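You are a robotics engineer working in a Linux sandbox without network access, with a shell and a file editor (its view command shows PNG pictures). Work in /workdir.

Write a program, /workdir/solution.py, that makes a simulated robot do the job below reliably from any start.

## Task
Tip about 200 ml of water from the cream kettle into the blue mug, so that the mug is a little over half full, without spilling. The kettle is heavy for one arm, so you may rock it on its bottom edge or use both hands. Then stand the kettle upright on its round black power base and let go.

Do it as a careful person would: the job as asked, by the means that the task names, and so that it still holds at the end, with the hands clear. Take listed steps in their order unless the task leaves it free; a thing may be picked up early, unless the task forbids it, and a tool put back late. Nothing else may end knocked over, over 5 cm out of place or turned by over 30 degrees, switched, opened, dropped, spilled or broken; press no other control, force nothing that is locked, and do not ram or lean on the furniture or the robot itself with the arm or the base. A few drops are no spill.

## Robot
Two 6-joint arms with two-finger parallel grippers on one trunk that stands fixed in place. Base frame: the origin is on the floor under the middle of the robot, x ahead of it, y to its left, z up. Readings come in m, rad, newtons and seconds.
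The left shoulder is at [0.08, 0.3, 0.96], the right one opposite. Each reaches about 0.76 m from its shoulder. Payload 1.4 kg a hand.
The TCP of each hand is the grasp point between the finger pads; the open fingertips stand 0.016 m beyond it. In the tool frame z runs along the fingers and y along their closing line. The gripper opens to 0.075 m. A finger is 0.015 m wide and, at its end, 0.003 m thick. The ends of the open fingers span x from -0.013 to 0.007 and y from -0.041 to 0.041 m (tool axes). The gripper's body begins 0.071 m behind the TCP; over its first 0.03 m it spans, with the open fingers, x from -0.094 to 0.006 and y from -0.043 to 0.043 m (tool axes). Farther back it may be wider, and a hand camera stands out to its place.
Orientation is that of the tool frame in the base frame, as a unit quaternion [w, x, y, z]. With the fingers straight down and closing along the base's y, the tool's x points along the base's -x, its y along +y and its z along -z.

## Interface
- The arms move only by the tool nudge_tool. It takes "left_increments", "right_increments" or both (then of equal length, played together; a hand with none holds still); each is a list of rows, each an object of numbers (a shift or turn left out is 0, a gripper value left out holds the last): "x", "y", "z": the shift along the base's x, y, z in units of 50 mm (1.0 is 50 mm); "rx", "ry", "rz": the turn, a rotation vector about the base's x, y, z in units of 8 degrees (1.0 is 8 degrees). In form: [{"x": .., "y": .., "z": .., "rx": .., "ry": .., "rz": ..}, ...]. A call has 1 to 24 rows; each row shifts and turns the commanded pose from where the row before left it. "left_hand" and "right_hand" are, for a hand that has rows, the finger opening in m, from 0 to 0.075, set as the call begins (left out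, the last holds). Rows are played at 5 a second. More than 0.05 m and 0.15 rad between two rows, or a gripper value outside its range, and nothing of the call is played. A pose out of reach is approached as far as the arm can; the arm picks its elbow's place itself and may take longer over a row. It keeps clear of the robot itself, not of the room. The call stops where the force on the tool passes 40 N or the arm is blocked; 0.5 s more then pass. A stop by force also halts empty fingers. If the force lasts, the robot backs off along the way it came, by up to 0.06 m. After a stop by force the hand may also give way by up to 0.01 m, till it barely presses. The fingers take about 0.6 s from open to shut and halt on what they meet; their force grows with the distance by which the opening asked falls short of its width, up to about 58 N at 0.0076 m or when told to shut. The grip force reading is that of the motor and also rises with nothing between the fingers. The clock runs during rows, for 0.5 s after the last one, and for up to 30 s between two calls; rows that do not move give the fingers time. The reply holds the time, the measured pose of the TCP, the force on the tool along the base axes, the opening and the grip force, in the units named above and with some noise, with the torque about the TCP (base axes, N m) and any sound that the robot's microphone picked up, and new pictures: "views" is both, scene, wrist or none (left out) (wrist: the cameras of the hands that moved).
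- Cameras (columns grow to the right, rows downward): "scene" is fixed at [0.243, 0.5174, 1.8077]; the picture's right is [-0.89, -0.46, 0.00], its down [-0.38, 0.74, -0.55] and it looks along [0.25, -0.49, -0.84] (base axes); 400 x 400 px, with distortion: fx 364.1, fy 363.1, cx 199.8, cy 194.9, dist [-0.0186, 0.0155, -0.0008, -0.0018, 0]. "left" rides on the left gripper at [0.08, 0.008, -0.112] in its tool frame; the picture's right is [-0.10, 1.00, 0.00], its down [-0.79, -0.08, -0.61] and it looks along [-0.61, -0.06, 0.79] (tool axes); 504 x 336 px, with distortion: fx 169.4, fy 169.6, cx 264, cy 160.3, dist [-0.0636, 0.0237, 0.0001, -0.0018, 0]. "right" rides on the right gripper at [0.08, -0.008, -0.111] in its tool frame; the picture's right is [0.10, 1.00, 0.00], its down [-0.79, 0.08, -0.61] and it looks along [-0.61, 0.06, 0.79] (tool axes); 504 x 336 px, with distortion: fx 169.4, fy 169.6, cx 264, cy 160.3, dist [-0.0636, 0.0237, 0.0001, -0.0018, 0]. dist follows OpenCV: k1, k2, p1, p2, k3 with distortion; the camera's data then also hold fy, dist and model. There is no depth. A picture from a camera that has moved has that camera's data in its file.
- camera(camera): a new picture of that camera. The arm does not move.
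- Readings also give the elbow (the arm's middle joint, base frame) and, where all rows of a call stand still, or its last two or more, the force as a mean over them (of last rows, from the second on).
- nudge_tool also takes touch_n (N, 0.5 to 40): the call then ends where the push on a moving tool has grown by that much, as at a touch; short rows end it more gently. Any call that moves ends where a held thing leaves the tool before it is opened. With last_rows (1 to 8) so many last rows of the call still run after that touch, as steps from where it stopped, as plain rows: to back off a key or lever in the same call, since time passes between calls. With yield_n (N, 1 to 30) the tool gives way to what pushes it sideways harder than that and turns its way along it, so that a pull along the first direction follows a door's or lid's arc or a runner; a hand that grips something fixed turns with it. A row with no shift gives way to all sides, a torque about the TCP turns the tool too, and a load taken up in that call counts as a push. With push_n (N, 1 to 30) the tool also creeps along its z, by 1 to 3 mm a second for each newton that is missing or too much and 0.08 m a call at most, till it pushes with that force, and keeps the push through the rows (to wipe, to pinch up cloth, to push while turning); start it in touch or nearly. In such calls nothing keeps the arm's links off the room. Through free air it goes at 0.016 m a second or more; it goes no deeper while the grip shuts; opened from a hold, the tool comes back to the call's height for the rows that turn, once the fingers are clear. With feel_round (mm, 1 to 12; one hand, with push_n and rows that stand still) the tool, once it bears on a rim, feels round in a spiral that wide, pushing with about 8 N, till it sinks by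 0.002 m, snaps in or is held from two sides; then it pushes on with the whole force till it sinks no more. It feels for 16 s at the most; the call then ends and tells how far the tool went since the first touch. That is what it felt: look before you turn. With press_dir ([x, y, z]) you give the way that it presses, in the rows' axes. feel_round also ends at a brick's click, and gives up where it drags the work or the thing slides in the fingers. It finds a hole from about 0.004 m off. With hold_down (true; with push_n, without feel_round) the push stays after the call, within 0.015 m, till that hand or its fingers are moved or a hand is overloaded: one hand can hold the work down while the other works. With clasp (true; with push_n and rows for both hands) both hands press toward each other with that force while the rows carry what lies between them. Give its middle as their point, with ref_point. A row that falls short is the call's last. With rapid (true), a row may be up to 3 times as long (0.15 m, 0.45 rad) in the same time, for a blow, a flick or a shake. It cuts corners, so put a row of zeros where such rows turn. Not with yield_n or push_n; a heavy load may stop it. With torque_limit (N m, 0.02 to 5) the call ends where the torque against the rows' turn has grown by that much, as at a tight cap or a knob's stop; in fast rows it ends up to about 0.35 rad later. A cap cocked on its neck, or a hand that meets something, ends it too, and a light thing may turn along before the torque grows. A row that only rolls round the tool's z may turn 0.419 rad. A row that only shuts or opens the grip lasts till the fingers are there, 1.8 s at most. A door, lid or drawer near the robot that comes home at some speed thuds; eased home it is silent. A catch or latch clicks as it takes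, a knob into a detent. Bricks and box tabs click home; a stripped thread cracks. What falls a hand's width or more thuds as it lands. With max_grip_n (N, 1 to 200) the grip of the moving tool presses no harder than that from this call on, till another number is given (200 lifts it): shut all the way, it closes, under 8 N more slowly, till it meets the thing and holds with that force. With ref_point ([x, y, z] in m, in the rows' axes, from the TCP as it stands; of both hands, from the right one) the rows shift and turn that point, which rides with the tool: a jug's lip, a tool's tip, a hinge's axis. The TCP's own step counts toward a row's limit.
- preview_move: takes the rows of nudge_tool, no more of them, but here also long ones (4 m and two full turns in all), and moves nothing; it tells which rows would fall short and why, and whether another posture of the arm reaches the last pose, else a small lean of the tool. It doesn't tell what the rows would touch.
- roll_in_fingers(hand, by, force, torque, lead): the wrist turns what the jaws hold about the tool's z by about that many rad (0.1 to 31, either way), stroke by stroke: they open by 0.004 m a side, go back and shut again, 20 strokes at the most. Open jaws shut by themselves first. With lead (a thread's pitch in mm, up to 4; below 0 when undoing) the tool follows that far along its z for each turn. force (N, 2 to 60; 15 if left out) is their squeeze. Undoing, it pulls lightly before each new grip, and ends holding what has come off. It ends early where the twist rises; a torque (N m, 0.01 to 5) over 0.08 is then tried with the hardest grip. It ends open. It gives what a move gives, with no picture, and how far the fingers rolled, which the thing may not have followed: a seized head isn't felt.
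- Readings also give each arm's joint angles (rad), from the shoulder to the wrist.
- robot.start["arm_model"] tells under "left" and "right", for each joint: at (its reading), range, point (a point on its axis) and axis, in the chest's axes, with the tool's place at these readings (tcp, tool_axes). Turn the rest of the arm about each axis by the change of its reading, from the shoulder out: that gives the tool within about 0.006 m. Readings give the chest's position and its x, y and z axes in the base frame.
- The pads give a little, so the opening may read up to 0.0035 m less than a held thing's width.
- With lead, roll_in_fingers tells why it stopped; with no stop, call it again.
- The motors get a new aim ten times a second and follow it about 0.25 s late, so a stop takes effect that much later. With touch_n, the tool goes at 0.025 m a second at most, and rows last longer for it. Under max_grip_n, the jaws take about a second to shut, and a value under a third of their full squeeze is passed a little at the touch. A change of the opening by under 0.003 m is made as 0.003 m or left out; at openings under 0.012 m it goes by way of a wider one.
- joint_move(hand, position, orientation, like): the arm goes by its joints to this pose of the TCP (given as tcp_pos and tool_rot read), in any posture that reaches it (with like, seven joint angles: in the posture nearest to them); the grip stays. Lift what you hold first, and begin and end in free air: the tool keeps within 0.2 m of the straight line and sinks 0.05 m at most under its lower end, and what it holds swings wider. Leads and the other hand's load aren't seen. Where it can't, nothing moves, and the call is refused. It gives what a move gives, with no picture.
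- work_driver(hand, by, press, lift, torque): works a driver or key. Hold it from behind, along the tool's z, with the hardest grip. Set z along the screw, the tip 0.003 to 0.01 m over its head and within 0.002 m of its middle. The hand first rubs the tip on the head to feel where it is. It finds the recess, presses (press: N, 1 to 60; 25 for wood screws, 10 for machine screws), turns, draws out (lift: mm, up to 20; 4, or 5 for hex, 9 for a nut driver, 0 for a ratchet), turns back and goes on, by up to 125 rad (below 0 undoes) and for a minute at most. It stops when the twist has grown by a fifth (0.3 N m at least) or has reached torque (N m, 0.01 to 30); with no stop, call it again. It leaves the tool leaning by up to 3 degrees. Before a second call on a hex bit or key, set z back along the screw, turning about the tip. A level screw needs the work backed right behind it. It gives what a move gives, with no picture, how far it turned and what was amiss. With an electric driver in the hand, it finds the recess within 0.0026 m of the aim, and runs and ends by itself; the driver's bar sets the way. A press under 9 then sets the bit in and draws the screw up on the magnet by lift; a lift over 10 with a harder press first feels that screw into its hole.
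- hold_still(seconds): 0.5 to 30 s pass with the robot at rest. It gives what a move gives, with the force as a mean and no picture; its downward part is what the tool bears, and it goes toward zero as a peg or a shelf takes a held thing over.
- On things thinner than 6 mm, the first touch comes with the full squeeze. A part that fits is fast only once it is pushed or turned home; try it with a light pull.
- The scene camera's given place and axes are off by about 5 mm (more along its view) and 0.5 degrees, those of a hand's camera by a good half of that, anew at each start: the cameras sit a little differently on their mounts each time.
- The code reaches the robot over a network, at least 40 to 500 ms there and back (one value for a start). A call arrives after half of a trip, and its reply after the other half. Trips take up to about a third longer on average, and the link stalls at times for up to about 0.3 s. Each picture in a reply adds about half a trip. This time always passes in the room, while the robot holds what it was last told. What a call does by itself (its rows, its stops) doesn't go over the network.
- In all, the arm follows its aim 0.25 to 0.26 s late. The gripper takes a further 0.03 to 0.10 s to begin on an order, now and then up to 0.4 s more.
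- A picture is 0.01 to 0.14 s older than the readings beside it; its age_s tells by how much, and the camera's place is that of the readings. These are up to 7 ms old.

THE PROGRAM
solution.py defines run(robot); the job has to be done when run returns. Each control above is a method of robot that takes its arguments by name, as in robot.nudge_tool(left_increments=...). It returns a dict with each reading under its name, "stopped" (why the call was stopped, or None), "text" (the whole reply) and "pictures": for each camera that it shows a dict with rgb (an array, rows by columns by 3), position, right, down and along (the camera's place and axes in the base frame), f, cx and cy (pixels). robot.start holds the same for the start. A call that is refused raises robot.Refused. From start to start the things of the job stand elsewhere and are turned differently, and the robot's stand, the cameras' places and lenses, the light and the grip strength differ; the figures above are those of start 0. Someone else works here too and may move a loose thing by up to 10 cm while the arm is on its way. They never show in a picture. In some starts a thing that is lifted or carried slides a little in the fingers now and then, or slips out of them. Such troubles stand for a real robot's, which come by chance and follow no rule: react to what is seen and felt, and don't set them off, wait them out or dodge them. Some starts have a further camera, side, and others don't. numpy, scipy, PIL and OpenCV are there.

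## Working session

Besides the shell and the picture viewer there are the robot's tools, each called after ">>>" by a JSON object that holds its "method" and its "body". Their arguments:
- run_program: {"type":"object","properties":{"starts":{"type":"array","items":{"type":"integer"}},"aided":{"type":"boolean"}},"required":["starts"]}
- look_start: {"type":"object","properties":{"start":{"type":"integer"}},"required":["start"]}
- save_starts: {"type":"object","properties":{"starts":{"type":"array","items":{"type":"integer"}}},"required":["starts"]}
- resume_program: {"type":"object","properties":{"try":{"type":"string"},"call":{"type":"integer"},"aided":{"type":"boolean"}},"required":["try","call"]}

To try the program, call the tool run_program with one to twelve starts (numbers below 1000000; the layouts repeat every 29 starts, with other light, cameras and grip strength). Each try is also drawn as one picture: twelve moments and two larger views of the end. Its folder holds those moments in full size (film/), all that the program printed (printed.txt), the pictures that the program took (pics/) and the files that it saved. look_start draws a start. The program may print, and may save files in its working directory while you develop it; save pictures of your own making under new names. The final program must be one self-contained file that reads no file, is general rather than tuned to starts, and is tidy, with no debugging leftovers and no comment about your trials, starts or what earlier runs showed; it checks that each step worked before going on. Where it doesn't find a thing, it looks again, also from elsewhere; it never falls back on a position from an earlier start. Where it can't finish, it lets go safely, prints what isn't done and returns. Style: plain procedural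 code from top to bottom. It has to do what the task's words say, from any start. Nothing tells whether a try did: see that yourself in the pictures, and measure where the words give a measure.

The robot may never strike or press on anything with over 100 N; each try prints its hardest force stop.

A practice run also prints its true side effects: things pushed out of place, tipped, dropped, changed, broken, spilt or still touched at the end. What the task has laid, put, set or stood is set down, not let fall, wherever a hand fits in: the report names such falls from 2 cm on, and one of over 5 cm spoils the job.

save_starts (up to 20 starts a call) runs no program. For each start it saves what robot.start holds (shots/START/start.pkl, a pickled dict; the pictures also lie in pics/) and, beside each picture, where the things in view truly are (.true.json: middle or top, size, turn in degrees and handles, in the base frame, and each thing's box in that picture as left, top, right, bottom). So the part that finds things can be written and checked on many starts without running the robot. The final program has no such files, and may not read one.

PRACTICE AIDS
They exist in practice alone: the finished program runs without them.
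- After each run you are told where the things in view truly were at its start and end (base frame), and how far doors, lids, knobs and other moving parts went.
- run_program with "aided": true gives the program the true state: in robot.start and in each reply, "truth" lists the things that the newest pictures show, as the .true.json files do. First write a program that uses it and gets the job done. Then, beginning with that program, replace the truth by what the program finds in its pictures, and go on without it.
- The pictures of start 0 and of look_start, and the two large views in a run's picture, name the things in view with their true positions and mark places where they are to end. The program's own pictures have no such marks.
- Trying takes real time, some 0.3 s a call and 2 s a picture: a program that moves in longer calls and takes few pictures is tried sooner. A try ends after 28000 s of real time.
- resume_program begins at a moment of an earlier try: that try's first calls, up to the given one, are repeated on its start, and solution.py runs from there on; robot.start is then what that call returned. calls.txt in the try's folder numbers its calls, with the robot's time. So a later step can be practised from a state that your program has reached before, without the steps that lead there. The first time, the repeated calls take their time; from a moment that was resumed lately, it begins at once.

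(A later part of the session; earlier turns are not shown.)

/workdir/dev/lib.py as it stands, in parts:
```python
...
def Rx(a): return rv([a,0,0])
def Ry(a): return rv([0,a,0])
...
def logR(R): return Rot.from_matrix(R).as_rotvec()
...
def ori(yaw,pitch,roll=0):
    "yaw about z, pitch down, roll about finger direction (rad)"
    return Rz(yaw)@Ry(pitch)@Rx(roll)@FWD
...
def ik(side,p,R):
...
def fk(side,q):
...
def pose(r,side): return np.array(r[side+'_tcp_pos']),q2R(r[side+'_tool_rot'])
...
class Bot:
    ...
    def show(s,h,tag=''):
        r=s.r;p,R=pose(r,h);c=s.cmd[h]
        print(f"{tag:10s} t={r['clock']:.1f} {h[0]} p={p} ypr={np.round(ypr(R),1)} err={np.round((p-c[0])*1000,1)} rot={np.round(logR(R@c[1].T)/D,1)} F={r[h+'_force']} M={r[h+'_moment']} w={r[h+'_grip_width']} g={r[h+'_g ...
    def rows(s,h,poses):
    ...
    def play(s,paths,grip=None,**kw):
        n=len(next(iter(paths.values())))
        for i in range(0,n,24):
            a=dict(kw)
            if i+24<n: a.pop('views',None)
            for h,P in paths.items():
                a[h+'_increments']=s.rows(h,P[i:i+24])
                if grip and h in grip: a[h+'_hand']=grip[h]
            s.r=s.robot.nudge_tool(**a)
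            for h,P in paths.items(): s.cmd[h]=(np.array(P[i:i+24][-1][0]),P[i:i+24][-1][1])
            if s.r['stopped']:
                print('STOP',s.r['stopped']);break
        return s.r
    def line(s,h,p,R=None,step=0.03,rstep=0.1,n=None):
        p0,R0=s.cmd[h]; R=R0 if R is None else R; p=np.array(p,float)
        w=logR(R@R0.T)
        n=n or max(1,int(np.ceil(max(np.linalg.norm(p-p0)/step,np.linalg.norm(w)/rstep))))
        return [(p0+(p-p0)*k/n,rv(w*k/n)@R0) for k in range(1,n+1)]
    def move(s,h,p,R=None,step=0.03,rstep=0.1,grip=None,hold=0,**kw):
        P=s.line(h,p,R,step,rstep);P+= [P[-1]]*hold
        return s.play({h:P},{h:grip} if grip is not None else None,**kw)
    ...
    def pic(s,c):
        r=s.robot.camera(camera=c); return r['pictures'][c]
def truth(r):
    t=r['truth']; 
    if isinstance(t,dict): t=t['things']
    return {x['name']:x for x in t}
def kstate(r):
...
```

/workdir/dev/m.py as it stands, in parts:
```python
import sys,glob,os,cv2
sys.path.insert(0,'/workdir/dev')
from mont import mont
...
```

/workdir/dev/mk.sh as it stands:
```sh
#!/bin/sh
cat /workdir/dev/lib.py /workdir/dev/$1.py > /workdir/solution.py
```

View /workdir/view/a.png

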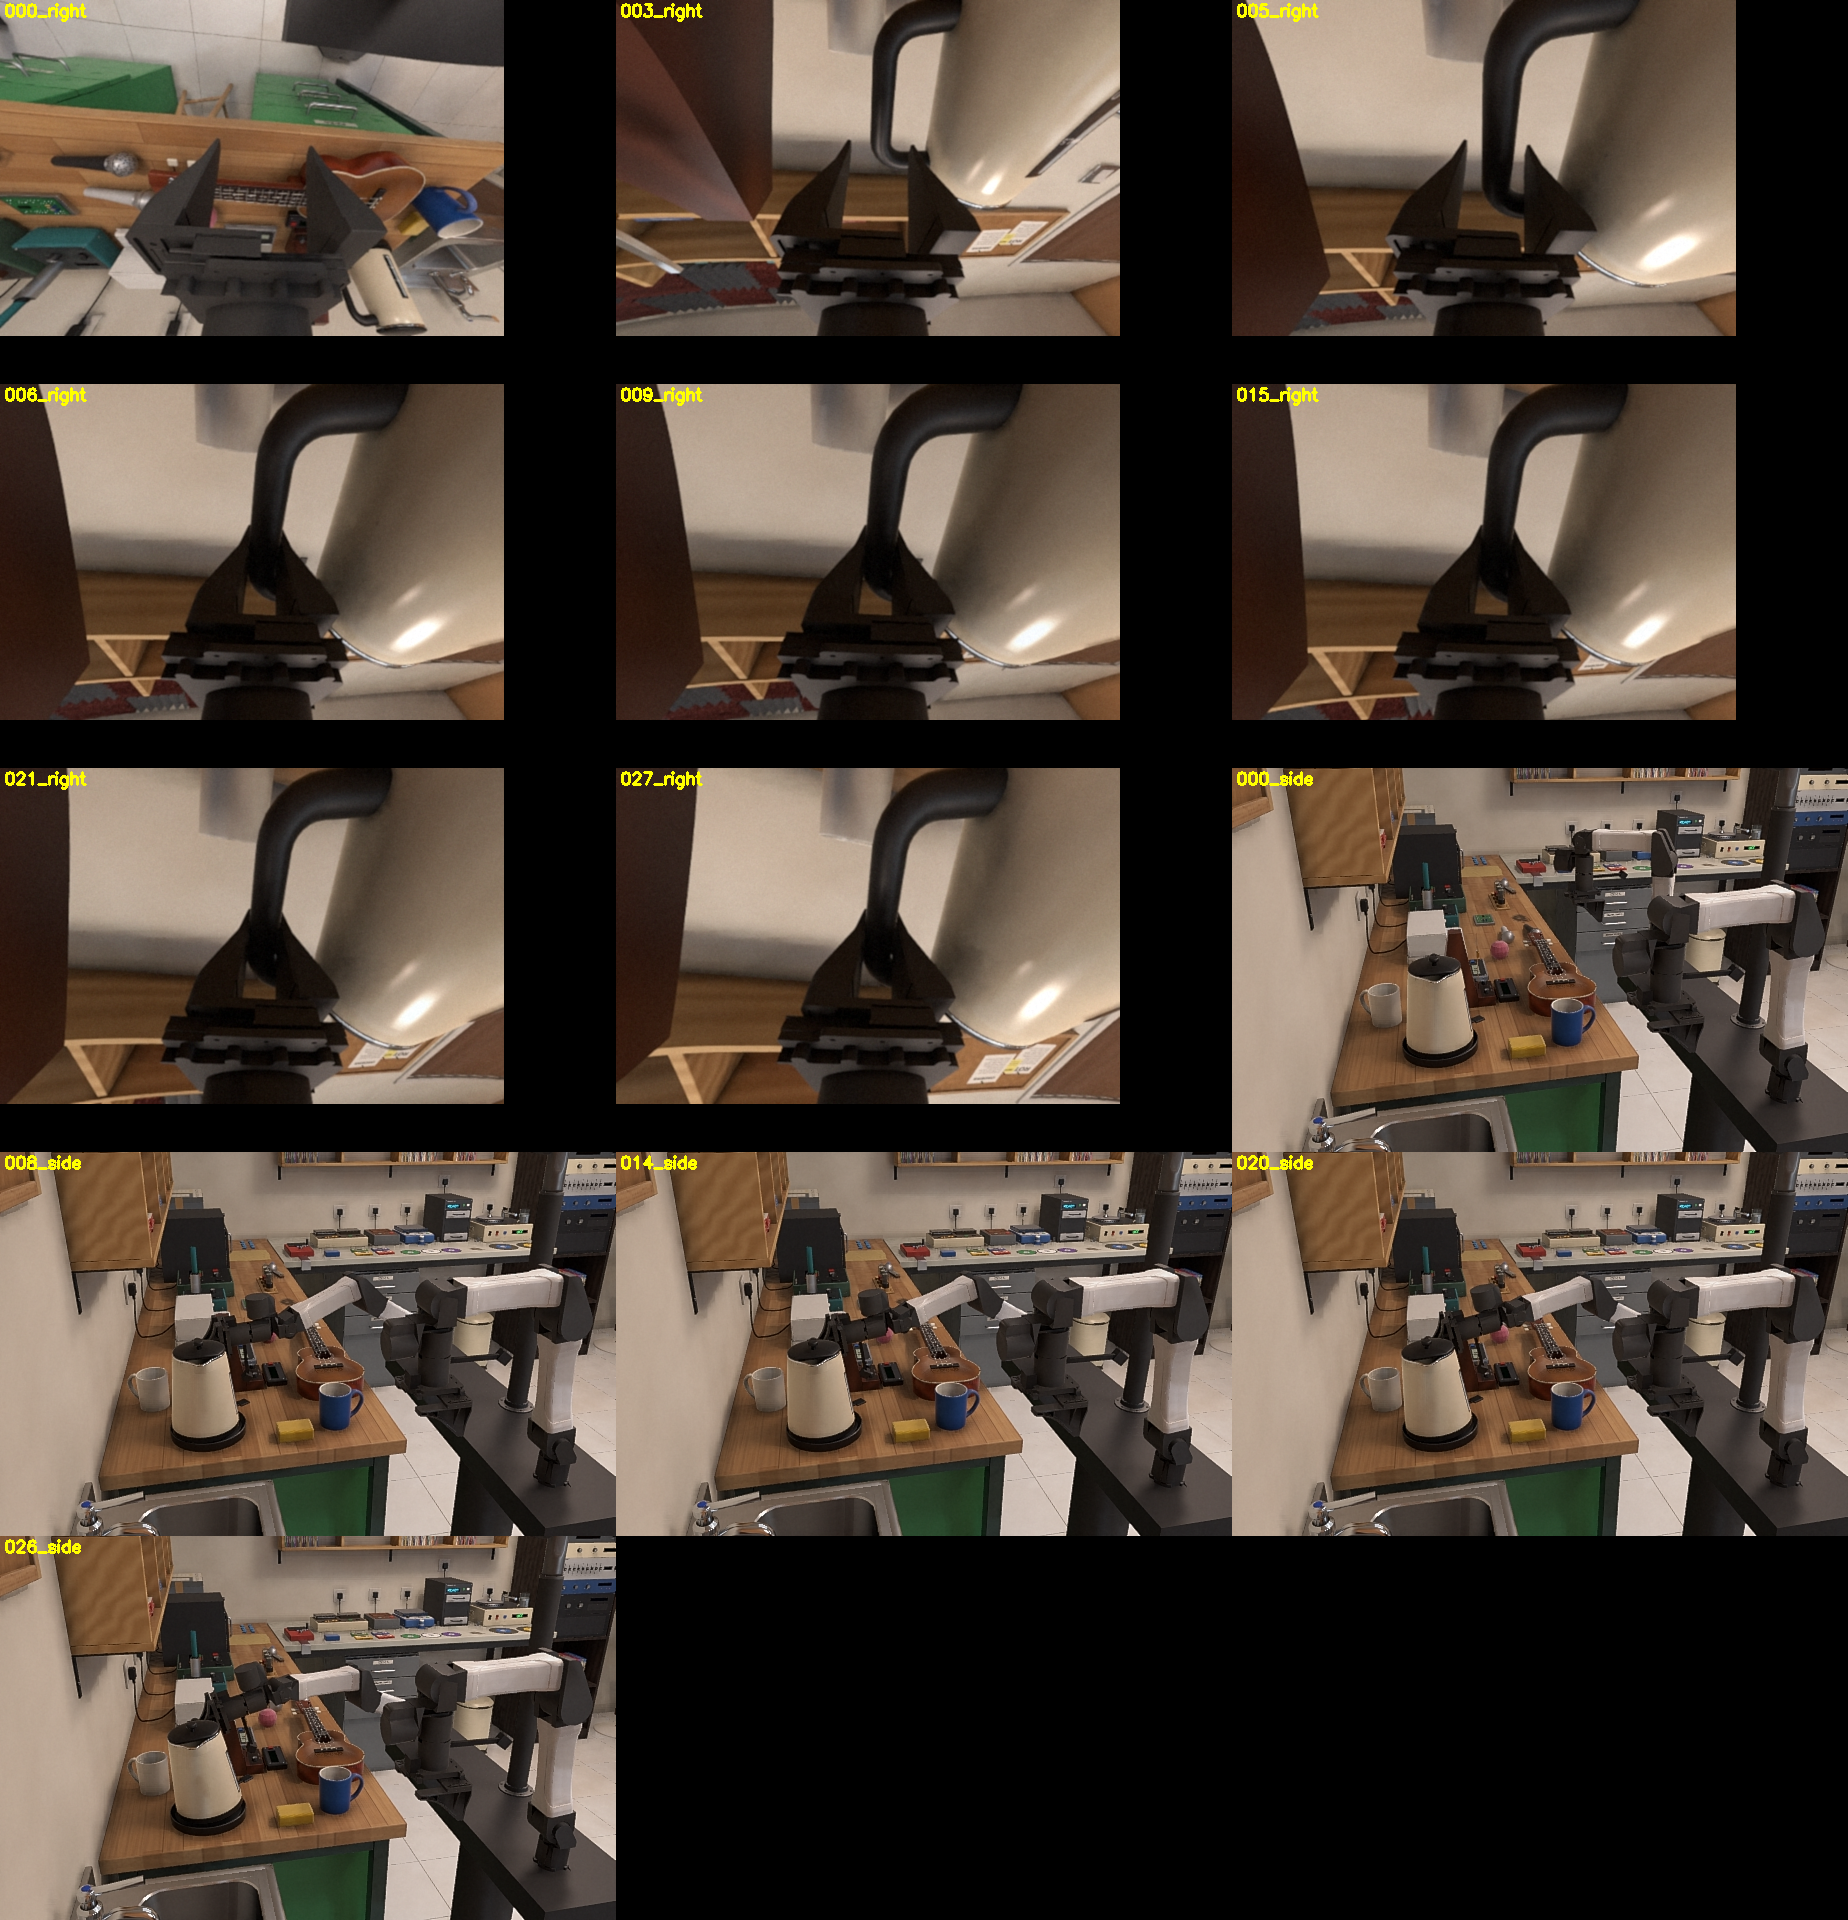

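```bash
cd /workdir; cat >> dev/lib.py <<'E'
def jac(side,q):
    p0,R0=fk(side,q);J=np.zeros((6,6))
    for i in range(6):
        d=np.zeros(6);d[i]=1e-5;p,R=fk(side,q+d);J[:3,i]=(p-p0)/1e-5;J[3:,i]=logR(R@R0.T)/1e-5
    return J
E
python3 - <<'E'
import sys,re; sys.path.insert(0,'/workdir/dev')
from lib import *
for l in open('/workdir/runs/004_start23/printed.txt'):
    if ' p=' not in l: continue
    g=lambda k:np.array([float(x) for x in re.search(' '+k+r'=\[(.*?)\]',l).group(1).replace(',',' ').split()])
    pc=g('p')-g('err')/1000; qc,_=ik('right',pc,ori(3*D,0)); q=g('q')*D
    tau=jac('right',q).T@np.r_[g('F'),g('M')]
    print(np.round((qc-q)/D,1),np.round(-tau,2),np.round(-tau/(qc-q),0))
E
```

```text
[-0.1  0.7 -0.7  0.3  0.2 -0.3] [ 0.05  1.12 -1.11 -0.27  0.32  0.04] [-27.  92.  94. -56.  85.  -8.]
[-0.2  0.7 -1.   0.6  0.1 -0.2] [ 0.23  0.47 -1.54 -0.7   0.43  0.06] [-88.  40.  89. -64. 472. -17.]
[-0.2  0.7 -0.7 -1.1 -0.5  2.3] [-0.28 -0.29 -1.22 -0.57  0.14  0.54] [105. -25. 101.  30. -15.  13.]
[-0.2  0.2 -1.4 -0.4 -0.6  2.3] [-0.16 -0.5  -1.69 -0.66  0.22  0.53] [  60. -136.   68.   98.  -20.   13.]
[-0.2 -0.1 -2.  -0.5 -0.7  2.3] [ 0.52 -2.38 -2.8  -1.19  0.33  0.53] [-195.  916.   79.  131.  -26.   13.]
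[-0.3 -0.6 -1.9 -1.5 -0.7  2.3] [-0.91 -1.97 -1.94 -0.74 -0.07  0.38] [207. 188.  57.  29.   5.   9.]
[-0.3 -0.9 -2.3 -2.  -0.7  2.1] [-0.52 -2.79 -3.04 -1.39  0.19  0.43] [118. 174.  77.  40. -14.  12.]
[-0.3 -1.2 -2.9 -2.1 -0.7  2. ] [-0.63 -2.55 -2.26 -0.93 -0.03  0.31] [143. 121.  45.  25.   2.   9.]
[-0.3 -1.3 -3.4 -2.7 -0.6  2. ] [-0.72 -3.77 -3.67 -1.84  0.01  0.37] [163. 165.  61.  39.  -1.  11.]
[-0.3 -1.9 -3.  -3.7 -0.5  2. ] [-0.19 -3.39 -2.7  -1.2   0.14  0.43] [ 44. 103.  52.  18. -15.  12.]
[-0.3 -1.9 -3.9 -3.8 -0.3  2. ] [-0.67 -5.57 -4.78 -2.48  0.15  0.42] [152. 170.  70.  37. -25.  12.]
[-0.3 -2.1 -4.2 -4.5 -0.2  2.1] [ 0.49 -5.43 -4.54 -2.45  0.42  0.43] [-111.  148.   62.   31.  -97.   12.]
[-0.3 -2.3 -4.5 -5.3 -0.1  2.1] [ 0.03 -5.4  -4.44 -2.54  0.36  0.45] [  -7.  135.   57.   27. -138.   12.]
[-0.3 -2.3 -4.4 -5.4 -0.1  2.1] [ 0.21 -5.33 -4.3  -2.43  0.33  0.48] [ -49.  133.   56.   26. -127.   13.]
```

```bash
cd /workdir; cat >> dev/lib.py <<'E'
KP=np.array([80,80,80,28,10,11.])
def loaded(h,p,R,F,at,extra=0):
    q,_=ik(h,p,R);F=np.array(F,float)
    return fk(h,q+jac(h,q).T@np.r_[F,np.cross(np.array(at)-p,F)]/KP+extra)
LOG=[]
_show=Bot.show
def show(s,h,tag=''):
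    _show(s,h,tag); LOG.append((tag,h,s.cmd[h],{k:v for k,v in s.r.items() if k!='pictures'})); pickle.dump(LOG,open('log.pkl','wb'))
Bot.show=show
E
cat > dev/e3.py <<'E'
def run(robot):
    b=Bot(robot); h='right'
    b.cmd[h]=(np.array([0.775,-0.157,1.02]),ori(3*D,0))
    p,R=pose(b.r,h); com=np.array([0.767,-0.033,0.95])
    for f in list(range(4,27,2)):
        b.move(h,*loaded(h,p+[0,0,0.005],R,[0,0,f],com),step=0.01,hold=2); b.show(h,f'f={f}');kstate(b.r)
        z=truth(b.r)['kettle']['foot_top_z'][0]
        if z>0.89 or b.r['stopped']: break
    b.pic('side'); b.pic('right')
    r=robot.hold_still(seconds=5); b.r=r; b.show(h,'hold');kstate(r)
E
dev/mk.sh e3; cat > dev/last.sh <<'E'
#!/bin/sh
ls -d /workdir/runs/* | tail -${1:-1}
E
chmod +x dev/last.sh
```

```text
(no output)
```

>>> {"method": "resume_program", "body": {"try": "004_start23", "call": 6, "aided": true}}

```text
start 23: the program ran to its end; ended at 23 s after 5 calls; force stops 0; side effects: kettle is still touched; picture: runs/005_start23/film.png
truly, at the start (base frame, m): kettle middle [0.76, -0.063, 0.974], turned -90.0 degrees; mug middle [0.434, -0.008, 0.907], turned -174.0 degrees; kettle base middle [0.76, -0.032, 0.871], turned -90.0 degrees; ukulele a string middle [0.394, -0.377, 0.929], slid to -0.0 (shut 0.0, open 0.003); ukulele e string middle [0.405, -0.377, 0.929], slid to -0.0 (shut 0.0, open 0.003); ukulele a peg middle [0.362, -0.577, 0.898], turned to 0.0 degrees (shut -180.0, open 180.0); ukulele c string middle [0.417, -0.378, 0.929], slid to -0.0 (shut 0.0, open 0.003); ukulele g string middle [0.428, -0.378, 0.929], slid to -0.0 (shut 0.0, open 0.003); ukulele e peg middle [0.36, -0.613, 0.898], turned to 0.0 degrees (shut -180.0, open 180.0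); ukulele g peg middle [0.446, -0.58, 0.898], turned to -0.0 degrees (shut -180.0, open 180.0); ukulele middle [0.41, -0.391, 0.894], turned 178.0 degrees; foam windscreen middle [0.54, -0.58, 0.889]; hand microphone middle [0.39, -0.779, 0.884], turned 95.0 degrees; bench tuner power key middle [0.564, -0.346, 0.882], slid to -0.0 (shut 0.0, open 0.002); bench tuner middle [0.56, -0.3, 0.87], turned -90.0 degrees; cleaning sponge middle [0.56, 0.03, 0.875]
truly, at the end (base frame, m): kettle middle [0.767, -0.062, 0.974], turned -89.0 degrees; mug middle [0.434, -0.008, 0.907], turned -174.0 degrees; kettle base middle [0.76, -0.032, 0.871], turned -90.0 degrees; kettle lid middle [0.768, -0.034, 1.075], turned to -0.0 degrees (shut 0.0, open 82.0); kettle switch middle [0.671, -0.089, 0.899], turned to 0.0 degrees (shut 0.0, open 14.0); mug middle [0.91, -0.2, 0.907], turned -30.0 degrees; metronome middle [0.678, -0.28, 0.965], turned -90.0 degrees; metronome rod middle [0.641, -0.28, 0.99], turned to -0.0 degrees (shut -30.0, open 30.0); metronome run knob middle [0.622, -0.25, 0.896], turned to 0.0 degrees (shut 0.0, open 90.0); metronome tempo knob middle [0.622, -0.31, 0.896], turned to 135.0 degrees (shut 0.0, open 270.0); bench tuner middle [0.56, -0.3, 0.87], turned -90.0 degrees; cleaning sponge middle [0.56, 0.03, 0.875]; bench tuner power key middle [0.564, -0.346, 0.882], slid to -0.0 (shut 0.0, open 0.002); parts scale pan middle [0.74, -0.46, 0.887], slid to 0.0 (shut 0.0, open 0.002); parts scale middle [0.71, -0.46, 0.871], turned -90.0 degrees; ukulele middle [0.41, -0.391, 0.894], turned 178.0 degrees
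truly, parts that move: ukulele a string slides from 0 (shut) to 3 (open) mm: -0 at the start, -0 to -0 on the way, -0 at the end; ukulele e string slides from 0 (shut) to 3 (open) mm: -0 at the start, -0 to -0 on the way, -0 at the end; ukulele a peg turns from -180 (shut) to 180 (open) degrees: 0 at the start, 0 to 0 on the way, 0 at the end; ukulele c string slides from 0 (shut) to 3 (open) mm: -0 at the start, -0 to -0 on the way, -0 at the end; ukulele g string slides from 0 (shut) to 3 (open) mm: -0 at the start, -0 to -0 on the way, -0 at the end; ukulele e peg turns from -180 (shut) to 180 (open) degrees: 0 at the start, 0 to 0 on the way, 0 at the end; ukulele g peg turns from -180 (shut) to 180 (open) degrees: -0 at the start, -0 to -0 on the way, -0 at the end; bench tuner power key slides from 0 (shut) to 2 (open) mm: -0 at the start, -0 to -0 on the way, -0 at the end
f=4        t=14.6 r p=[ 0.7707 -0.1538  1.0216] ypr=[ 4.   3.2 -3. ] err=[ -1.   -0.2 -48.9] rot=[-4.3  6.9  0.1] F=[-4.3, -0.4, -7.0] M=[-0.43, -0.72, 0.01] w=0.0225 g=59.0 q=[ 14.   56.3  53.7 -16.8  -9.9  -2.4] 
   K c=[0.768, -0.063, 0.975] yaw=-89.0 tilt=1 z=[0.876, 1.073] h=[0.77, -0.156, 0.99] B=[0.76, -0.032, 0.871] -90.0 0 lid=-0.0 switch=0.0 
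STOP stopped in row 5 (right hand): the arm was blocked; the commanded pose is now the measured one
f=6        t=16.7 r p=[ 0.7704 -0.1533  1.019 ] ypr=[ 4.3  3.8 -3.4] err=[  0.2  -0.4 -75.2] rot=[-6.8 10.1  0.3] F=[-1.9, -1.3, -1.4] M=[-0.01, -0.47, 0.24] w=0.0225 g=58.4 q=[ 14.1  56.4  53.5 -16.1  -9.9  -2.8] stopped in row 5 (right hand): the arm was blocked; the commanded pose is now the measured one
   K c=[0.767, -0.062, 0.975] yaw=-89.0 tilt=1 z=[0.876, 1.073] h=[0.77, -0.156, 0.99] B=[0.76, -0.032, 0.871] -90.0 0 lid=-0.0 switch=0.0 
hold       t=22.6 r p=[ 0.7704 -0.1532  1.0188] ypr=[ 4.1  3.8 -3.4] err=[  0.2  -0.3 -75.4] rot=[-6.8 10.1  0.2] F=[-0.8, -0.5, -0.8] M=[-0.03, -0.57, 0.04] w=0.0225 g=59.3 q=[ 14.1  56.5  53.5 -16.1  -9.9  -2.8] 
   K c=[0.767, -0.062, 0.974] yaw=-89.0 tilt=1 z=[0.876, 1.073] h=[0.77, -0.156, 0.99] B=[0.76, -0.032, 0.871] -90.0 0 lid=-0.0 switch=0.0
```

```bash
cd /workdir; R=$(dev/last.sh); cat $R/printed.txt; ls $R $R/pics
```

```text
f=4        t=14.6 r p=[ 0.7707 -0.1538  1.0216] ypr=[ 4.   3.2 -3. ] err=[ -1.   -0.2 -48.9] rot=[-4.3  6.9  0.1] F=[-4.3, -0.4, -7.0] M=[-0.43, -0.72, 0.01] w=0.0225 g=59.0 q=[ 14.   56.3  53.7 -16.8  -9.9  -2.4] 
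   K c=[0.768, -0.063, 0.975] yaw=-89.0 tilt=1 z=[0.876, 1.073] h=[0.77, -0.156, 0.99] B=[0.76, -0.032, 0.871] -90.0 0 lid=-0.0 switch=0.0 
STOP stopped in row 5 (right hand): the arm was blocked; the commanded pose is now the measured one
f=6        t=16.7 r p=[ 0.7704 -0.1533  1.019 ] ypr=[ 4.3  3.8 -3.4] err=[  0.2  -0.4 -75.2] rot=[-6.8 10.1  0.3] F=[-1.9, -1.3, -1.4] M=[-0.01, -0.47, 0.24] w=0.0225 g=58.4 q=[ 14.1  56.4  53.5 -16.1  -9.9  -2.8] stopped in row 5 (right hand): the arm was blocked; the commanded pose is now the measured one
   K c=[0.767, -0.062, 0.975] yaw=-89.0 tilt=1 z=[0.876, 1.073] h=[0.77, -0.156, 0.99] B=[0.76, -0.032, 0.871] -90.0 0 lid=-0.0 switch=0.0 
hold       t=22.6 r p=[ 0.7704 -0.1532  1.0188] ypr=[ 4.1  3.8 -3.4] err=[  0.2  -0.3 -75.4] rot=[-6.8 10.1  0.2] F=[-0.8, -0.5, -0.8] M=[-0.03, -0.57, 0.04] w=0.0225 g=59.3 q=[ 14.1  56.5  53.5 -16.1  -9.9  -2.8] 
   K c=[0.767, -0.062, 0.974] yaw=-89.0 tilt=1 z=[0.876, 1.073] h=[0.77, -0.156, 0.99] B=[0.76, -0.032, 0.871] -90.0 0 lid=-0.0 switch=0.0 
/workdir/runs/005_start23:
calls.txt
film
film.png
log.pkl
pics
printed.txt
solution.py

/workdir/runs/005_start23/pics:
012_side.json
012_side.png
013_right.json
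013_right.png
```

```bash
cd /workdir; cat > dev/e3.py <<'E'
def run(robot):
    b=Bot(robot); h='right'
    b.cmd[h]=(np.array([0.775,-0.157,1.02]),ori(3*D,0))
    p,R=pose(b.r,h); com=np.array([0.767,-0.033,0.95])
    for f in list(range(1,27,1)):
        P=b.line(h,*loaded(h,p+[0,0,0.005],R,[0,0,f],com),n=2)
        b.play({h:P+[P[-1]]}); b.show(h,f'f={f}');kstate(b.r)
        z=truth(b.r)['kettle']['foot_top_z'][0]
        if z>0.89 or b.r['stopped']: break
    b.pic('side'); b.pic('right')
    r=robot.hold_still(seconds=5); b.r=r; b.show(h,'hold');kstate(r)
E
dev/mk.sh e3
```

```text
(no output)
```

>>> {"method": "resume_program", "body": {"try": "004_start23", "call": 6, "aided": true}}

```text
start 23: the program ran to its end; ended at 26 s after 9 calls; force stops 0; side effects: kettle is still touched; picture: runs/006_start23/film.png
truly, at the start (base frame, m): kettle middle [0.76, -0.063, 0.974], turned -90.0 degrees; mug middle [0.434, -0.008, 0.907], turned -174.0 degrees; kettle base middle [0.76, -0.032, 0.871], turned -90.0 degrees; ukulele a string middle [0.394, -0.377, 0.929], slid to -0.0 (shut 0.0, open 0.003); ukulele e string middle [0.405, -0.377, 0.929], slid to -0.0 (shut 0.0, open 0.003); ukulele a peg middle [0.362, -0.577, 0.898], turned to 0.0 degrees (shut -180.0, open 180.0); ukulele c string middle [0.417, -0.378, 0.929], slid to -0.0 (shut 0.0, open 0.003); ukulele g string middle [0.428, -0.378, 0.929], slid to -0.0 (shut 0.0, open 0.003); ukulele e peg middle [0.36, -0.613, 0.898], turned to 0.0 degrees (shut -180.0, open 180.0); ukulele g peg middle [0.446, -0.58, 0.898], turned to -0.0 degrees (shut -180.0, open 180.0); ukulele middle [0.41, -0.391, 0.894], turned 178.0 degrees; foam windscreen middle [0.54, -0.58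, 0.889]; hand microphone middle [0.39, -0.779, 0.884], turned 95.0 degrees; bench tuner power key middle [0.564, -0.346, 0.882], slid to -0.0 (shut 0.0, open 0.002); bench tuner middle [0.56, -0.3, 0.87], turned -90.0 degrees; cleaning sponge middle [0.56, 0.03, 0.875]
truly, at the end (base frame, m): kettle middle [0.767, -0.063, 0.975], turned -89.0 degrees; mug middle [0.434, -0.008, 0.907], turned -174.0 degrees; kettle base middle [0.76, -0.032, 0.871], turned -90.0 degrees; kettle lid middle [0.768, -0.035, 1.076], turned to -0.0 degrees (shut 0.0, open 82.0); kettle switch middle [0.67, -0.089, 0.9], turned to 0.0 degrees (shut 0.0, open 14.0); mug middle [0.91, -0.2, 0.907], turned -30.0 degrees; metronome middle [0.678, -0.28, 0.965], turned -90.0 degrees; metronome rod middle [0.641, -0.28, 0.99], turned to -0.0 degrees (shut -30.0, open 30.0); metronome run knob middle [0.622, -0.25, 0.896], turned to 0.0 degrees (shut 0.0, open 90.0); metronome tempo knob middle [0.622, -0.31, 0.896], turned to 135.0 degrees (shut 0.0, open 270.0); bench tuner middle [0.56, -0.3, 0.87], turned -90.0 degrees; cleaning sponge middle [0.56, 0.03, 0.875]; bench tuner power key middle [0.564, -0.346, 0.882], slid to -0.0 (shut 0.0, open 0.002); parts scale pan middle [0.74, -0.46, 0.887], slid to 0.0 (shut 0.0, open 0.002); parts scale middle [0.71, -0.46, 0.871], turned -90.0 degrees; ukulele middle [0.41, -0.391, 0.894], turned 178.0 degrees
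truly, parts that move: ukulele a string slides from 0 (shut) to 3 (open) mm: -0 at the start, -0 to -0 on the way, -0 at the end; ukulele e string slides from 0 (shut) to 3 (open) mm: -0 at the start, -0 to -0 on the way, -0 at the end; ukulele a peg turns from -180 (shut) to 180 (open) degrees: 0 at the start, 0 to 0 on the way, 0 at the end; ukulele c string slides from 0 (shut) to 3 (open) mm: -0 at the start, -0 to -0 on the way, -0 at the end; ukulele g string slides from 0 (shut) to 3 (open) mm: -0 at the start, -0 to -0 on the way, -0 at the end; ukulele e peg turns from -180 (shut) to 180 (open) degrees: 0 at the start, 0 to 0 on the way, 0 at the end; ukulele g peg turns from -180 (shut) to 180 (open) degrees: -0 at the start, -0 to -0 on the way, -0 at the end; bench tuner power key slides from 0 (shut) to 2 (open) mm: -0 at the start, -0 to -0 on the way, -0 at the end
 56.4  54.6 -18.4  -9.7  -2.7] 
   K c=[0.767, -0.063, 0.974] yaw=-88.0 tilt=0 z=[0.876, 1.073] h=[0.771, -0.157, 0.989] B=[0.76, -0.032, 0.871] -90.0 0 lid=-0.0 switch=0.0 
f=2        t=14.8 r p=[ 0.7711 -0.1542  1.0205] ypr=[ 4.2  2.9 -3.2] err=[ -1.1   0.4 -26.4] rot=[-2.6  3.9  0.4] F=[-7.1, -1.3, -4.7] M=[-0.27, -0.78, -0.02] w=0.0225 g=59.1 q=[ 14.   56.4  54.1 -17.6  -9.7  -2.7] 
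   K c=[0.767, -0.063, 0.974] yaw=-88.0 tilt=0 z=[0.876, 1.073] h=[0.77, -0.156, 0.99] B=[0.76, -0.032, 0.871] -90.0 0 lid=-0.0 switch=0.0 
f=3        t=16.0 r p=[ 0.7709 -0.1542  1.0212] ypr=[ 4.2  3.2 -3.2] err=[ -1.2  -0.1 -37.5] rot=[-3.6  5.5  0.4] F=[-9.3, -2.7, -6.3] M=[-0.29, -0.82, -0.09] w=0.0225 g=59.2 q=[ 14.   56.3  53.8 -17.   -9.7  -2.7] 
   K c=[0.767, -0.063, 0.974] yaw=-88.0 tilt=1 z=[0.876, 1.073] h=[0.77, -0.156, 0.99] B=[0.76, -0.032, 0.871] -90.0 0 lid=-0.0 switch=0.0 
f=4        t=17.2 r p=[ 0.7707 -0.1539  1.0217] ypr=[ 4.2  3.4 -3. ] err=[ -1.   -0.3 -48.8] rot=[-4.4  7.   0.4] F=[-1.1, 0.1, -5.8] M=[-0.39, -0.83, 0.04] w=0.0225 g=59.1 q=[ 14.   56.3  53.6 -16.5  -9.8  -2.5] 
   K c=[0.767, -0.063, 0.975] yaw=-88.0 tilt=1 z=[0.876, 1.073] h=[0.77, -0.156, 0.99] B=[0.76, -0.032, 0.871] -90.0 0 lid=-0.0 switch=0.0 
f=5        t=18.4 r p=[ 0.7706 -0.1542  1.0222] ypr=[ 4.2  3.5 -3. ] err=[ -0.5  -1.  -60.2] rot=[-5.4  8.5  0.3] F=[-6.7, -1.3, -7.9] M=[-0.49, -0.82, -0.05] w=0.0225 g=58.2 q=[ 14.   56.3  53.4 -16.2  -9.8  -2.4] 
   K c=[0.767, -0.063, 0.975] yaw=-88.0 tilt=1 z=[0.876, 1.074] h=[0.77, -0.156, 0.99] B=[0.76, -0.032, 0.871] -90.0 0 lid=-0.0 switch=0.0 
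STOP stopped in row 3 (right hand): the arm was blocked; the commanded pose is now the measured one
f=6        t=20.0 r p=[ 0.7702 -0.1537  1.0193] ypr=[ 4.2  4.3 -3.5] err=[ -0.   -0.8 -74.9] rot=[-6.9 10.6  0.2] F=[-1.2, -0.5, -0.6] M=[0.01, -0.46, 0.26] w=0.0225 g=58.8 q=[ 14.1  56.4  53.  -15.   -9.8  -2.7] stopped in row 3 (right hand): the arm was blocked; the commanded pose is now the measured one
   K c=[0.767, -0.063, 0.975] yaw=-89.0 tilt=1 z=[0.876, 1.074] h=[0.769, -0.156, 0.99] B=[0.76, -0.032, 0.871] -90.0 0 lid=-0.0 switch=0.0 
hold       t=25.9 r p=[ 0.7703 -0.1536  1.0192] ypr=[ 4.3  4.3 -3.4] err=[  0.1  -0.7 -75. ] rot=[-6.8 10.7  0.3] F=[-0.5, -1.0, -0.6] M=[-0.03, -0.55, 0.04] w=0.0225 g=58.7 q=[ 14.1  56.4  53.  -15.1  -9.8  -2.7] 
   K c=[0.767, -0.063, 0.975] yaw=-89.0 tilt=1 z=[0.876, 1.074] h=[0.77, -0.156, 0.99] B=[0.76, -0.032, 0.871] -90.0 0 lid=-0.0 switch=0.0
```

```bash
cd /workdir; R=$(dev/last.sh); cut -c1-215 $R/printed.txt | sed 's/B=.*//' | head -42
```

```text
f=1        t=13.6 r p=[ 0.7713 -0.1543  1.0203] ypr=[ 4.1  2.5 -3.2] err=[ -0.9   0.8 -14.8] rot=[-1.6  2.1  0.4] F=[4.3, 1.3, -2.9] M=[-0.18, -0.48, 0.09] w=0.0225 g=59.6 q=[ 14.   56.4  54.6 -18.4  -9.7  -2.7] 
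   K c=[0.767, -0.063, 0.974] yaw=-88.0 tilt=0 z=[0.876, 1.073] h=[0.771, -0.157, 0.989] 
f=2        t=14.8 r p=[ 0.7711 -0.1542  1.0205] ypr=[ 4.2  2.9 -3.2] err=[ -1.1   0.4 -26.4] rot=[-2.6  3.9  0.4] F=[-7.1, -1.3, -4.7] M=[-0.27, -0.78, -0.02] w=0.0225 g=59.1 q=[ 14.   56.4  54.1 -17.6  -9.7  -2.7] 
   K c=[0.767, -0.063, 0.974] yaw=-88.0 tilt=0 z=[0.876, 1.073] h=[0.77, -0.156, 0.99] 
f=3        t=16.0 r p=[ 0.7709 -0.1542  1.0212] ypr=[ 4.2  3.2 -3.2] err=[ -1.2  -0.1 -37.5] rot=[-3.6  5.5  0.4] F=[-9.3, -2.7, -6.3] M=[-0.29, -0.82, -0.09] w=0.0225 g=59.2 q=[ 14.   56.3  53.8 -17.   -9.7  -2.7] 
   K c=[0.767, -0.063, 0.974] yaw=-88.0 tilt=1 z=[0.876, 1.073] h=[0.77, -0.156, 0.99] 
f=4        t=17.2 r p=[ 0.7707 -0.1539  1.0217] ypr=[ 4.2  3.4 -3. ] err=[ -1.   -0.3 -48.8] rot=[-4.4  7.   0.4] F=[-1.1, 0.1, -5.8] M=[-0.39, -0.83, 0.04] w=0.0225 g=59.1 q=[ 14.   56.3  53.6 -16.5  -9.8  -2.5] 
   K c=[0.767, -0.063, 0.975] yaw=-88.0 tilt=1 z=[0.876, 1.073] h=[0.77, -0.156, 0.99] 
f=5        t=18.4 r p=[ 0.7706 -0.1542  1.0222] ypr=[ 4.2  3.5 -3. ] err=[ -0.5  -1.  -60.2] rot=[-5.4  8.5  0.3] F=[-6.7, -1.3, -7.9] M=[-0.49, -0.82, -0.05] w=0.0225 g=58.2 q=[ 14.   56.3  53.4 -16.2  -9.8  -2.4] 
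   K c=[0.767, -0.063, 0.975] yaw=-88.0 tilt=1 z=[0.876, 1.074] h=[0.77, -0.156, 0.99] 
STOP stopped in row 3 (right hand): the arm was blocked; the commanded pose is now the measured one
f=6        t=20.0 r p=[ 0.7702 -0.1537  1.0193] ypr=[ 4.2  4.3 -3.5] err=[ -0.   -0.8 -74.9] rot=[-6.9 10.6  0.2] F=[-1.2, -0.5, -0.6] M=[0.01, -0.46, 0.26] w=0.0225 g=58.8 q=[ 14.1  56.4  53.  -15.   -9.8  -2.7] st
   K c=[0.767, -0.063, 0.975] yaw=-89.0 tilt=1 z=[0.876, 1.074] h=[0.769, -0.156, 0.99] 
hold       t=25.9 r p=[ 0.7703 -0.1536  1.0192] ypr=[ 4.3  4.3 -3.4] err=[  0.1  -0.7 -75. ] rot=[-6.8 10.7  0.3] F=[-0.5, -1.0, -0.6] M=[-0.03, -0.55, 0.04] w=0.0225 g=58.7 q=[ 14.1  56.4  53.  -15.1  -9.8  -2.7] 
   K c=[0.767, -0.063, 0.975] yaw=-89.0 tilt=1 z=[0.876, 1.074] h=[0.77, -0.156, 0.99] 
```

```bash
cd /workdir; python3 - <<'E'
s=open('dev/lib.py').read()
s=s.replace("""                print('STOP',s.r['stopped']);break""","""                print('STOP',s.r['stopped'])
                for h in paths: s.cmd[h]=pose(s.r,h)
                break""")
s=s.replace(""" {r['stopped'] or ''}")""",""" {'STOPPED' if r['stopped'] else ''}")""")
s=s.replace("""    if b: s+=f" B={b['centre']} {b['yaw']} {b['tilt']}\"""","""    if b: s+=f" B={b['centre'][:2]}\"""")
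open('dev/lib.py','w').write(s)
E
cat > dev/e3.py <<'E'
def run(robot):
    b=Bot(robot); h='right'
    c0=(np.array([0.775,-0.157,1.02]),ori(3*D,0)); b.cmd[h]=c0
    p,R=pose(b.r,h); com=np.array([0.767,-0.033,0.95])
    def back():
        b.move(h,*c0,step=0.02,hold=2); b.show(h,'back');kstate(b.r)
    # hold at a lag of about 60 mm
    b.play({h:[loaded(h,p+[0,0,0.005],R,[0,0,min(f,5)],com) for f in range(1,20)]}); b.show(h,'hold5');kstate(b.r)
    back()
    for top,n in ((10,5),(14,5),(18,6),(22,7)):
        b.play({h:[loaded(h,p+[0,0,0.005],R,[0,0,top*k/n],com) for k in range(1,n+1)]}); b.show(h,f'f{top}');kstate(b.r)
        if not b.r['stopped']:
            b.r=robot.hold_still(seconds=2); b.show(h,'hs');kstate(b.r)
            b.play({h:[b.cmd[h]]*6}); b.show(h,'rows');kstate(b.r)
        back()
E
dev/mk.sh e3
```

```text
(no output)
```

>>> {"method": "resume_program", "body": {"try": "004_start23", "call": 6, "aided": true}}

```text
start 23: the program ran to its end; ended at 33 s after 10 calls; force stops 0; side effects: kettle is still touched; picture: runs/007_start23/film.png
truly, at the start (base frame, m): kettle middle [0.76, -0.063, 0.974], turned -90.0 degrees; mug middle [0.434, -0.008, 0.907], turned -174.0 degrees; kettle base middle [0.76, -0.032, 0.871], turned -90.0 degrees; ukulele a string middle [0.394, -0.377, 0.929], slid to -0.0 (shut 0.0, open 0.003); ukulele e string middle [0.405, -0.377, 0.929], slid to -0.0 (shut 0.0, open 0.003); ukulele a peg middle [0.362, -0.577, 0.898], turned to 0.0 degrees (shut -180.0, open 180.0); ukulele c string middle [0.417, -0.378, 0.929], slid to -0.0 (shut 0.0, open 0.003); ukulele g string middle [0.428, -0.378, 0.929], slid to -0.0 (shut 0.0, open 0.003); ukulele e peg middle [0.36, -0.613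, 0.898], turned to 0.0 degrees (shut -180.0, open 180.0); ukulele g peg middle [0.446, -0.58, 0.898], turned to -0.0 degrees (shut -180.0, open 180.0); ukulele middle [0.41, -0.391, 0.894], turned 178.0 degrees; foam windscreen middle [0.54, -0.58, 0.889]; hand microphone middle [0.39, -0.779, 0.884], turned 95.0 degrees; bench tuner power key middle [0.564, -0.346, 0.882], slid to -0.0 (shut 0.0, open 0.002); bench tuner middle [0.56, -0.3, 0.87], turned -90.0 degrees; cleaning sponge middle [0.56, 0.03, 0.875]
truly, at the end (base frame, m): kettle middle [0.768, -0.064, 0.975], turned -84.0 degrees; mug middle [0.434, -0.008, 0.907], turned -174.0 degrees; kettle base middle [0.761, -0.032, 0.872], turned -90.0 degrees; kettle lid middle [0.765, -0.039, 1.077], turned to -0.0 degrees (shut 0.0, open 82.0); kettle switch middle [0.674, -0.095, 0.898], turned to 0.0 degrees (shut 0.0, open 14.0); mug middle [0.91, -0.2, 0.907], turned -30.0 degrees; metronome middle [0.678, -0.28, 0.965], turned -90.0 degrees; metronome rod middle [0.641, -0.28, 0.99], turned to -0.0 degrees (shut -30.0, open 30.0); metronome run knob middle [0.622, -0.25, 0.896], turned to 0.0 degrees (shut 0.0, open 90.0); metronome tempo knob middle [0.622, -0.31, 0.896], turned to 135.0 degrees (shut 0.0, open 270.0); bench tuner middle [0.56, -0.3, 0.87], turned -90.0 degrees; bench tuner power key middle [0.564, -0.346, 0.882], slid to -0.0 (shut 0.0, open 0.002); cleaning sponge middle [0.56, 0.03, 0.875]; parts scale pan middle [0.74, -0.46, 0.887], slid to 0.0 (shut 0.0, open 0.002); parts scale middle [0.71, -0.46, 0.871], turned -90.0 degrees; parts scale tare key middle [0.64, -0.505, 0.884], slid to -0.0 (shut 0.0, open 0.002)
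truly, parts that move: ukulele a string slides from 0 (shut) to 3 (open) mm: -0 at the start, -0 to -0 on the way, -0 at the end; ukulele e string slides from 0 (shut) to 3 (open) mm: -0 at the start, -0 to -0 on the way, -0 at the end; ukulele a peg turns from -180 (shut) to 180 (open) degrees: 0 at the start, 0 to 0 on the way, 0 at the end; ukulele c string slides from 0 (shut) to 3 (open) mm: -0 at the start, -0 to -0 on the way, -0 at the end; ukulele g string slides from 0 (shut) to 3 (open) mm: -0 at the start, -0 to -0 on the way, -0 at the end; ukulele e peg turns from -180 (shut) to 180 (open) degrees: 0 at the start, 0 to 0 on the way, 0 at the end; ukulele g peg turns from -180 (shut) to 180 (open) degrees: -0 at the start, -0 to -0 on the way, -0 at the end; bench tuner power key slides from 0 (shut) to 2 (open) mm: -0 at the start, -0 to -0 on the way, -0 at the end
5] w=0.0225 g=58.9 q=[ 13.9  56.5  55.4 -20.  -10.2  -2.2] 
   K c=[0.767, -0.064, 0.974] yaw=-88.0 tilt=0 z=[0.875, 1.073] h=[0.771, -0.157, 0.989] B=[0.76, -0.032] lid=-0.0 switch=0.0 
STOP stopped in row 5 (right hand): the arm was blocked; the commanded pose is now the measured one
f14        t=24.2 r p=[ 0.7678 -0.1549  1.0206] ypr=[ 3.5  4.8 -2.6] err=[0. 0. 0.] rot=[0. 0. 0.] F=[-14.0, -2.1, -5.6] M=[-0.14, -0.85, -0.03] w=0.0225 g=59.1 q=[ 14.2  55.8  53.4 -14.2 -10.8  -1.7] STOPPED
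   K c=[0.764, -0.063, 0.976] yaw=-89.0 tilt=2 z=[0.875, 1.078] h=[0.766, -0.157, 0.991] B=[0.76, -0.032] lid=-0.0 switch=0.0 
back       t=25.4 r p=[ 0.7729 -0.1553  1.0174] ypr=[ 3.5  1.8 -1.6] err=[-2.1  1.7 -2.6] rot=[-1.7  1.7  0.5] F=[-0.3, 1.1, 1.9] M=[-0.68, 0.1, 0.0] w=0.0225 g=59.0 q=[ 13.9  57.   54.7 -19.9 -10.5  -1.3] 
   K c=[0.769, -0.063, 0.975] yaw=-88.0 tilt=1 z=[0.875, 1.075] h=[0.772, -0.157, 0.988] B=[0.761, -0.032] lid=-0.0 switch=0.0 
STOP stopped in row 6 (right hand): the arm was blocked; the commanded pose is now the measured one
f18        t=27.7 r p=[ 0.7692 -0.1543  1.0197] ypr=[ 3.1  5.6 -1.6] err=[0. 0. 0.] rot=[0. 0. 0.] F=[-11.1, -2.7, -3.0] M=[-0.48, -0.75, 0.08] w=0.0225 g=59.2 q=[ 14.2  56.5  51.5 -12.4 -11.1  -0.4] STOPPED
   K c=[0.765, -0.062, 0.977] yaw=-89.0 tilt=3 z=[0.873, 1.081] h=[0.767, -0.156, 0.99] B=[0.761, -0.032] lid=-0.0 switch=0.0 
back       t=29.1 r p=[ 0.7728 -0.1551  1.0166] ypr=[ 3.5  1.9 -0.8] err=[-2.2  1.9 -3.4] rot=[-0.9  1.8  0.5] F=[-2.2, 0.8, 1.5] M=[-0.66, -0.03, 0.03] w=0.0223 g=59.0 q=[ 13.9  56.9  54.9 -19.8 -10.5  -0.5] 
   K c=[0.768, -0.062, 0.975] yaw=-88.0 tilt=2 z=[0.873, 1.077] h=[0.772, -0.156, 0.987] B=[0.761, -0.032] lid=-0.0 switch=0.0 
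STOP stopped in row 7 (right hand): the arm was blocked; the commanded pose is now the measured one
f22        t=31.6 r p=[ 0.7631 -0.1604  1.0181] ypr=[2.5 8.1 0.1] err=[0. 0. 0.] rot=[0. 0. 0.] F=[-10.2, -1.8, -1.9] M=[-0.31, -0.56, 0.16] w=0.0223 g=59.2 q=[ 13.7  54.9  52.5  -9.3 -11.    1.7] STOPPED
   K c=[0.753, -0.067, 0.979] yaw=-86.0 tilt=6 z=[0.869, 1.09] h=[0.761, -0.161, 0.99] B=[0.761, -0.032] lid=-0.0 switch=0.0 
back       t=32.9 r p=[ 0.7772 -0.1555  1.0162] ypr=[ 3.4  1.  -0.5] err=[ 2.2  1.5 -3.8] rot=[-0.5  1.   0.4] F=[-4.0, 0.5, 0.9] M=[-0.74, 0.33, -0.01] w=0.0223 g=59.2 q=[ 13.7  58.2  53.5 -20.7 -10.3  -0.3] 
   K c=[0.768, -0.064, 0.975] yaw=-84.0 tilt=2 z=[0.874, 1.076] h=[0.777, -0.157, 0.988] B=[0.761, -0.032] lid=-0.0 switch=0.0
```

```bash
cd /workdir; R=$(dev/last.sh); head -c 2500 $R/printed.txt
```

```text
hold5      t=16.9 r p=[ 0.771  -0.1542  1.0222] ypr=[ 4.1  2.9 -3. ] err=[ -0.1  -1.  -60.2] rot=[-5.3  7.9  0.2] F=[-2.2, 0.3, -7.8] M=[-0.54, -0.78, -0.06] w=0.0225 g=59.0 q=[ 14.   56.3  54.  -17.4  -9.7  -2.5] 
   K c=[0.767, -0.063, 0.974] yaw=-88.0 tilt=1 z=[0.876, 1.073] h=[0.77, -0.156, 0.989] B=[0.76, -0.032] lid=-0.0 switch=0.0 
back       t=18.6 r p=[ 0.7715 -0.1545  1.0187] ypr=[ 4.1  2.9 -2.9] err=[-3.5  2.5 -1.3] rot=[-3.1  2.7  1.1] F=[-0.6, 0.4, 1.7] M=[-0.48, -0.07, 0.31] w=0.0225 g=59.4 q=[ 14.   56.5  54.4 -18.   -9.9  -2.4] 
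   K c=[0.767, -0.063, 0.974] yaw=-88.0 tilt=0 z=[0.875, 1.073] h=[0.77, -0.156, 0.989] B=[0.76, -0.032] lid=-0.0 switch=0.0 
STOP stopped in row 5 (right hand): the arm was blocked; the commanded pose is now the measured one
f10        t=20.7 r p=[ 0.7701 -0.1539  1.0198] ypr=[ 4.   4.2 -3.3] err=[0. 0. 0.] rot=[0. 0. 0.] F=[-8.9, -1.8, -2.8] M=[-0.09, -0.66, 0.15] w=0.0225 g=58.9 q=[ 14.1  56.4  53.  -15.2 -10.1  -2.6] STOPPED
   K c=[0.767, -0.063, 0.975] yaw=-89.0 tilt=1 z=[0.876, 1.074] h=[0.769, -0.156, 0.99] B=[0.76, -0.032] lid=-0.0 switch=0.0 
back       t=21.9 r p=[ 0.7717 -0.1554  1.0182] ypr=[ 3.8  2.  -2.6] err=[-3.3  1.6 -1.8] rot=[-2.7  1.8  0.8] F=[-0.3, 1.2, 1.4] M=[-0.62, -0.03, 0.05] w=0.0225 g=58.9 q=[ 13.9  56.5  55.4 -20.  -10.2  -2.2] 
   K c=[0.767, -0.064, 0.974] yaw=-88.0 tilt=0 z=[0.875, 1.073] h=[0.771, -0.157, 0.989] B=[0.76, -0.032] lid=-0.0 switch=0.0 
STOP stopped in row 5 (right hand): the arm was blocked; the commanded pose is now the measured one
f14        t=24.2 r p=[ 0.7678 -0.1549  1.0206] ypr=[ 3.5  4.8 -2.6] err=[0. 0. 0.] rot=[0. 0. 0.] F=[-14.0, -2.1, -5.6] M=[-0.14, -0.85, -0.03] w=0.0225 g=59.1 q=[ 14.2  55.8  53.4 -14.2 -10.8  -1.7] STOPPED
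   K c=[0.764, -0.063, 0.976] yaw=-89.0 tilt=2 z=[0.875, 1.078] h=[0.766, -0.157, 0.991] B=[0.76, -0.032] lid=-0.0 switch=0.0 
back       t=25.4 r p=[ 0.7729 -0.1553  1.0174] ypr=[ 3.5  1.8 -1.6] err=[-2.1  1.7 -2.6] rot=[-1.7  1.7  0.5] F=[-0.3, 1.1, 1.9] M=[-0.68, 0.1, 0.0] w=0.0225 g=59.0 q=[ 13.9  57.   54.7 -19.9 -10.5  -1.3] 
   K c=[0.769, -0.063, 0.975] yaw=-88.0 tilt=1 z=[0.875, 1.075] h=[0.772, -0.157, 0.988] B=[0.761, -0.032] lid=-0.0 switch=0.0 
STOP stopped in row 6 (right hand): the arm was blocked; the commanded pose is now the measured one
f18        t=27.7 r p=[ 0.7692 -0.1543  1.0197] ypr=[ 3.1  5.6 -1.6] err=[0. 0. 0.] rot=[0. 0. 0.] F=[-11.1, -2.7, -3.0] M=[-0.48, -0.75, 0.08] w=0.0225 g=59.2 q=[ 14.2  56.5  51.5 -
```

```bash
cd /workdir; cat > dev/e3.py <<'E'
def run(robot):
    b=Bot(robot); h='right'
    c0=(np.array([0.775,-0.157,1.12]),ori(3*D,0)); b.cmd[h]=c0
    b.play({h:[c0]*12}); b.show(h,'zero');kstate(b.r)
    for k in range(12):
        p,R=b.cmd[h]
        b.move(h,p+[-0.003,0,0.012],Ry(-0.02)@Rx(0.01)@R,step=0.007,hold=2); b.show(h,'up');kstate(b.r)
        if b.r['stopped']: break
E
dev/mk.sh e3
```

```text
(no output)
```

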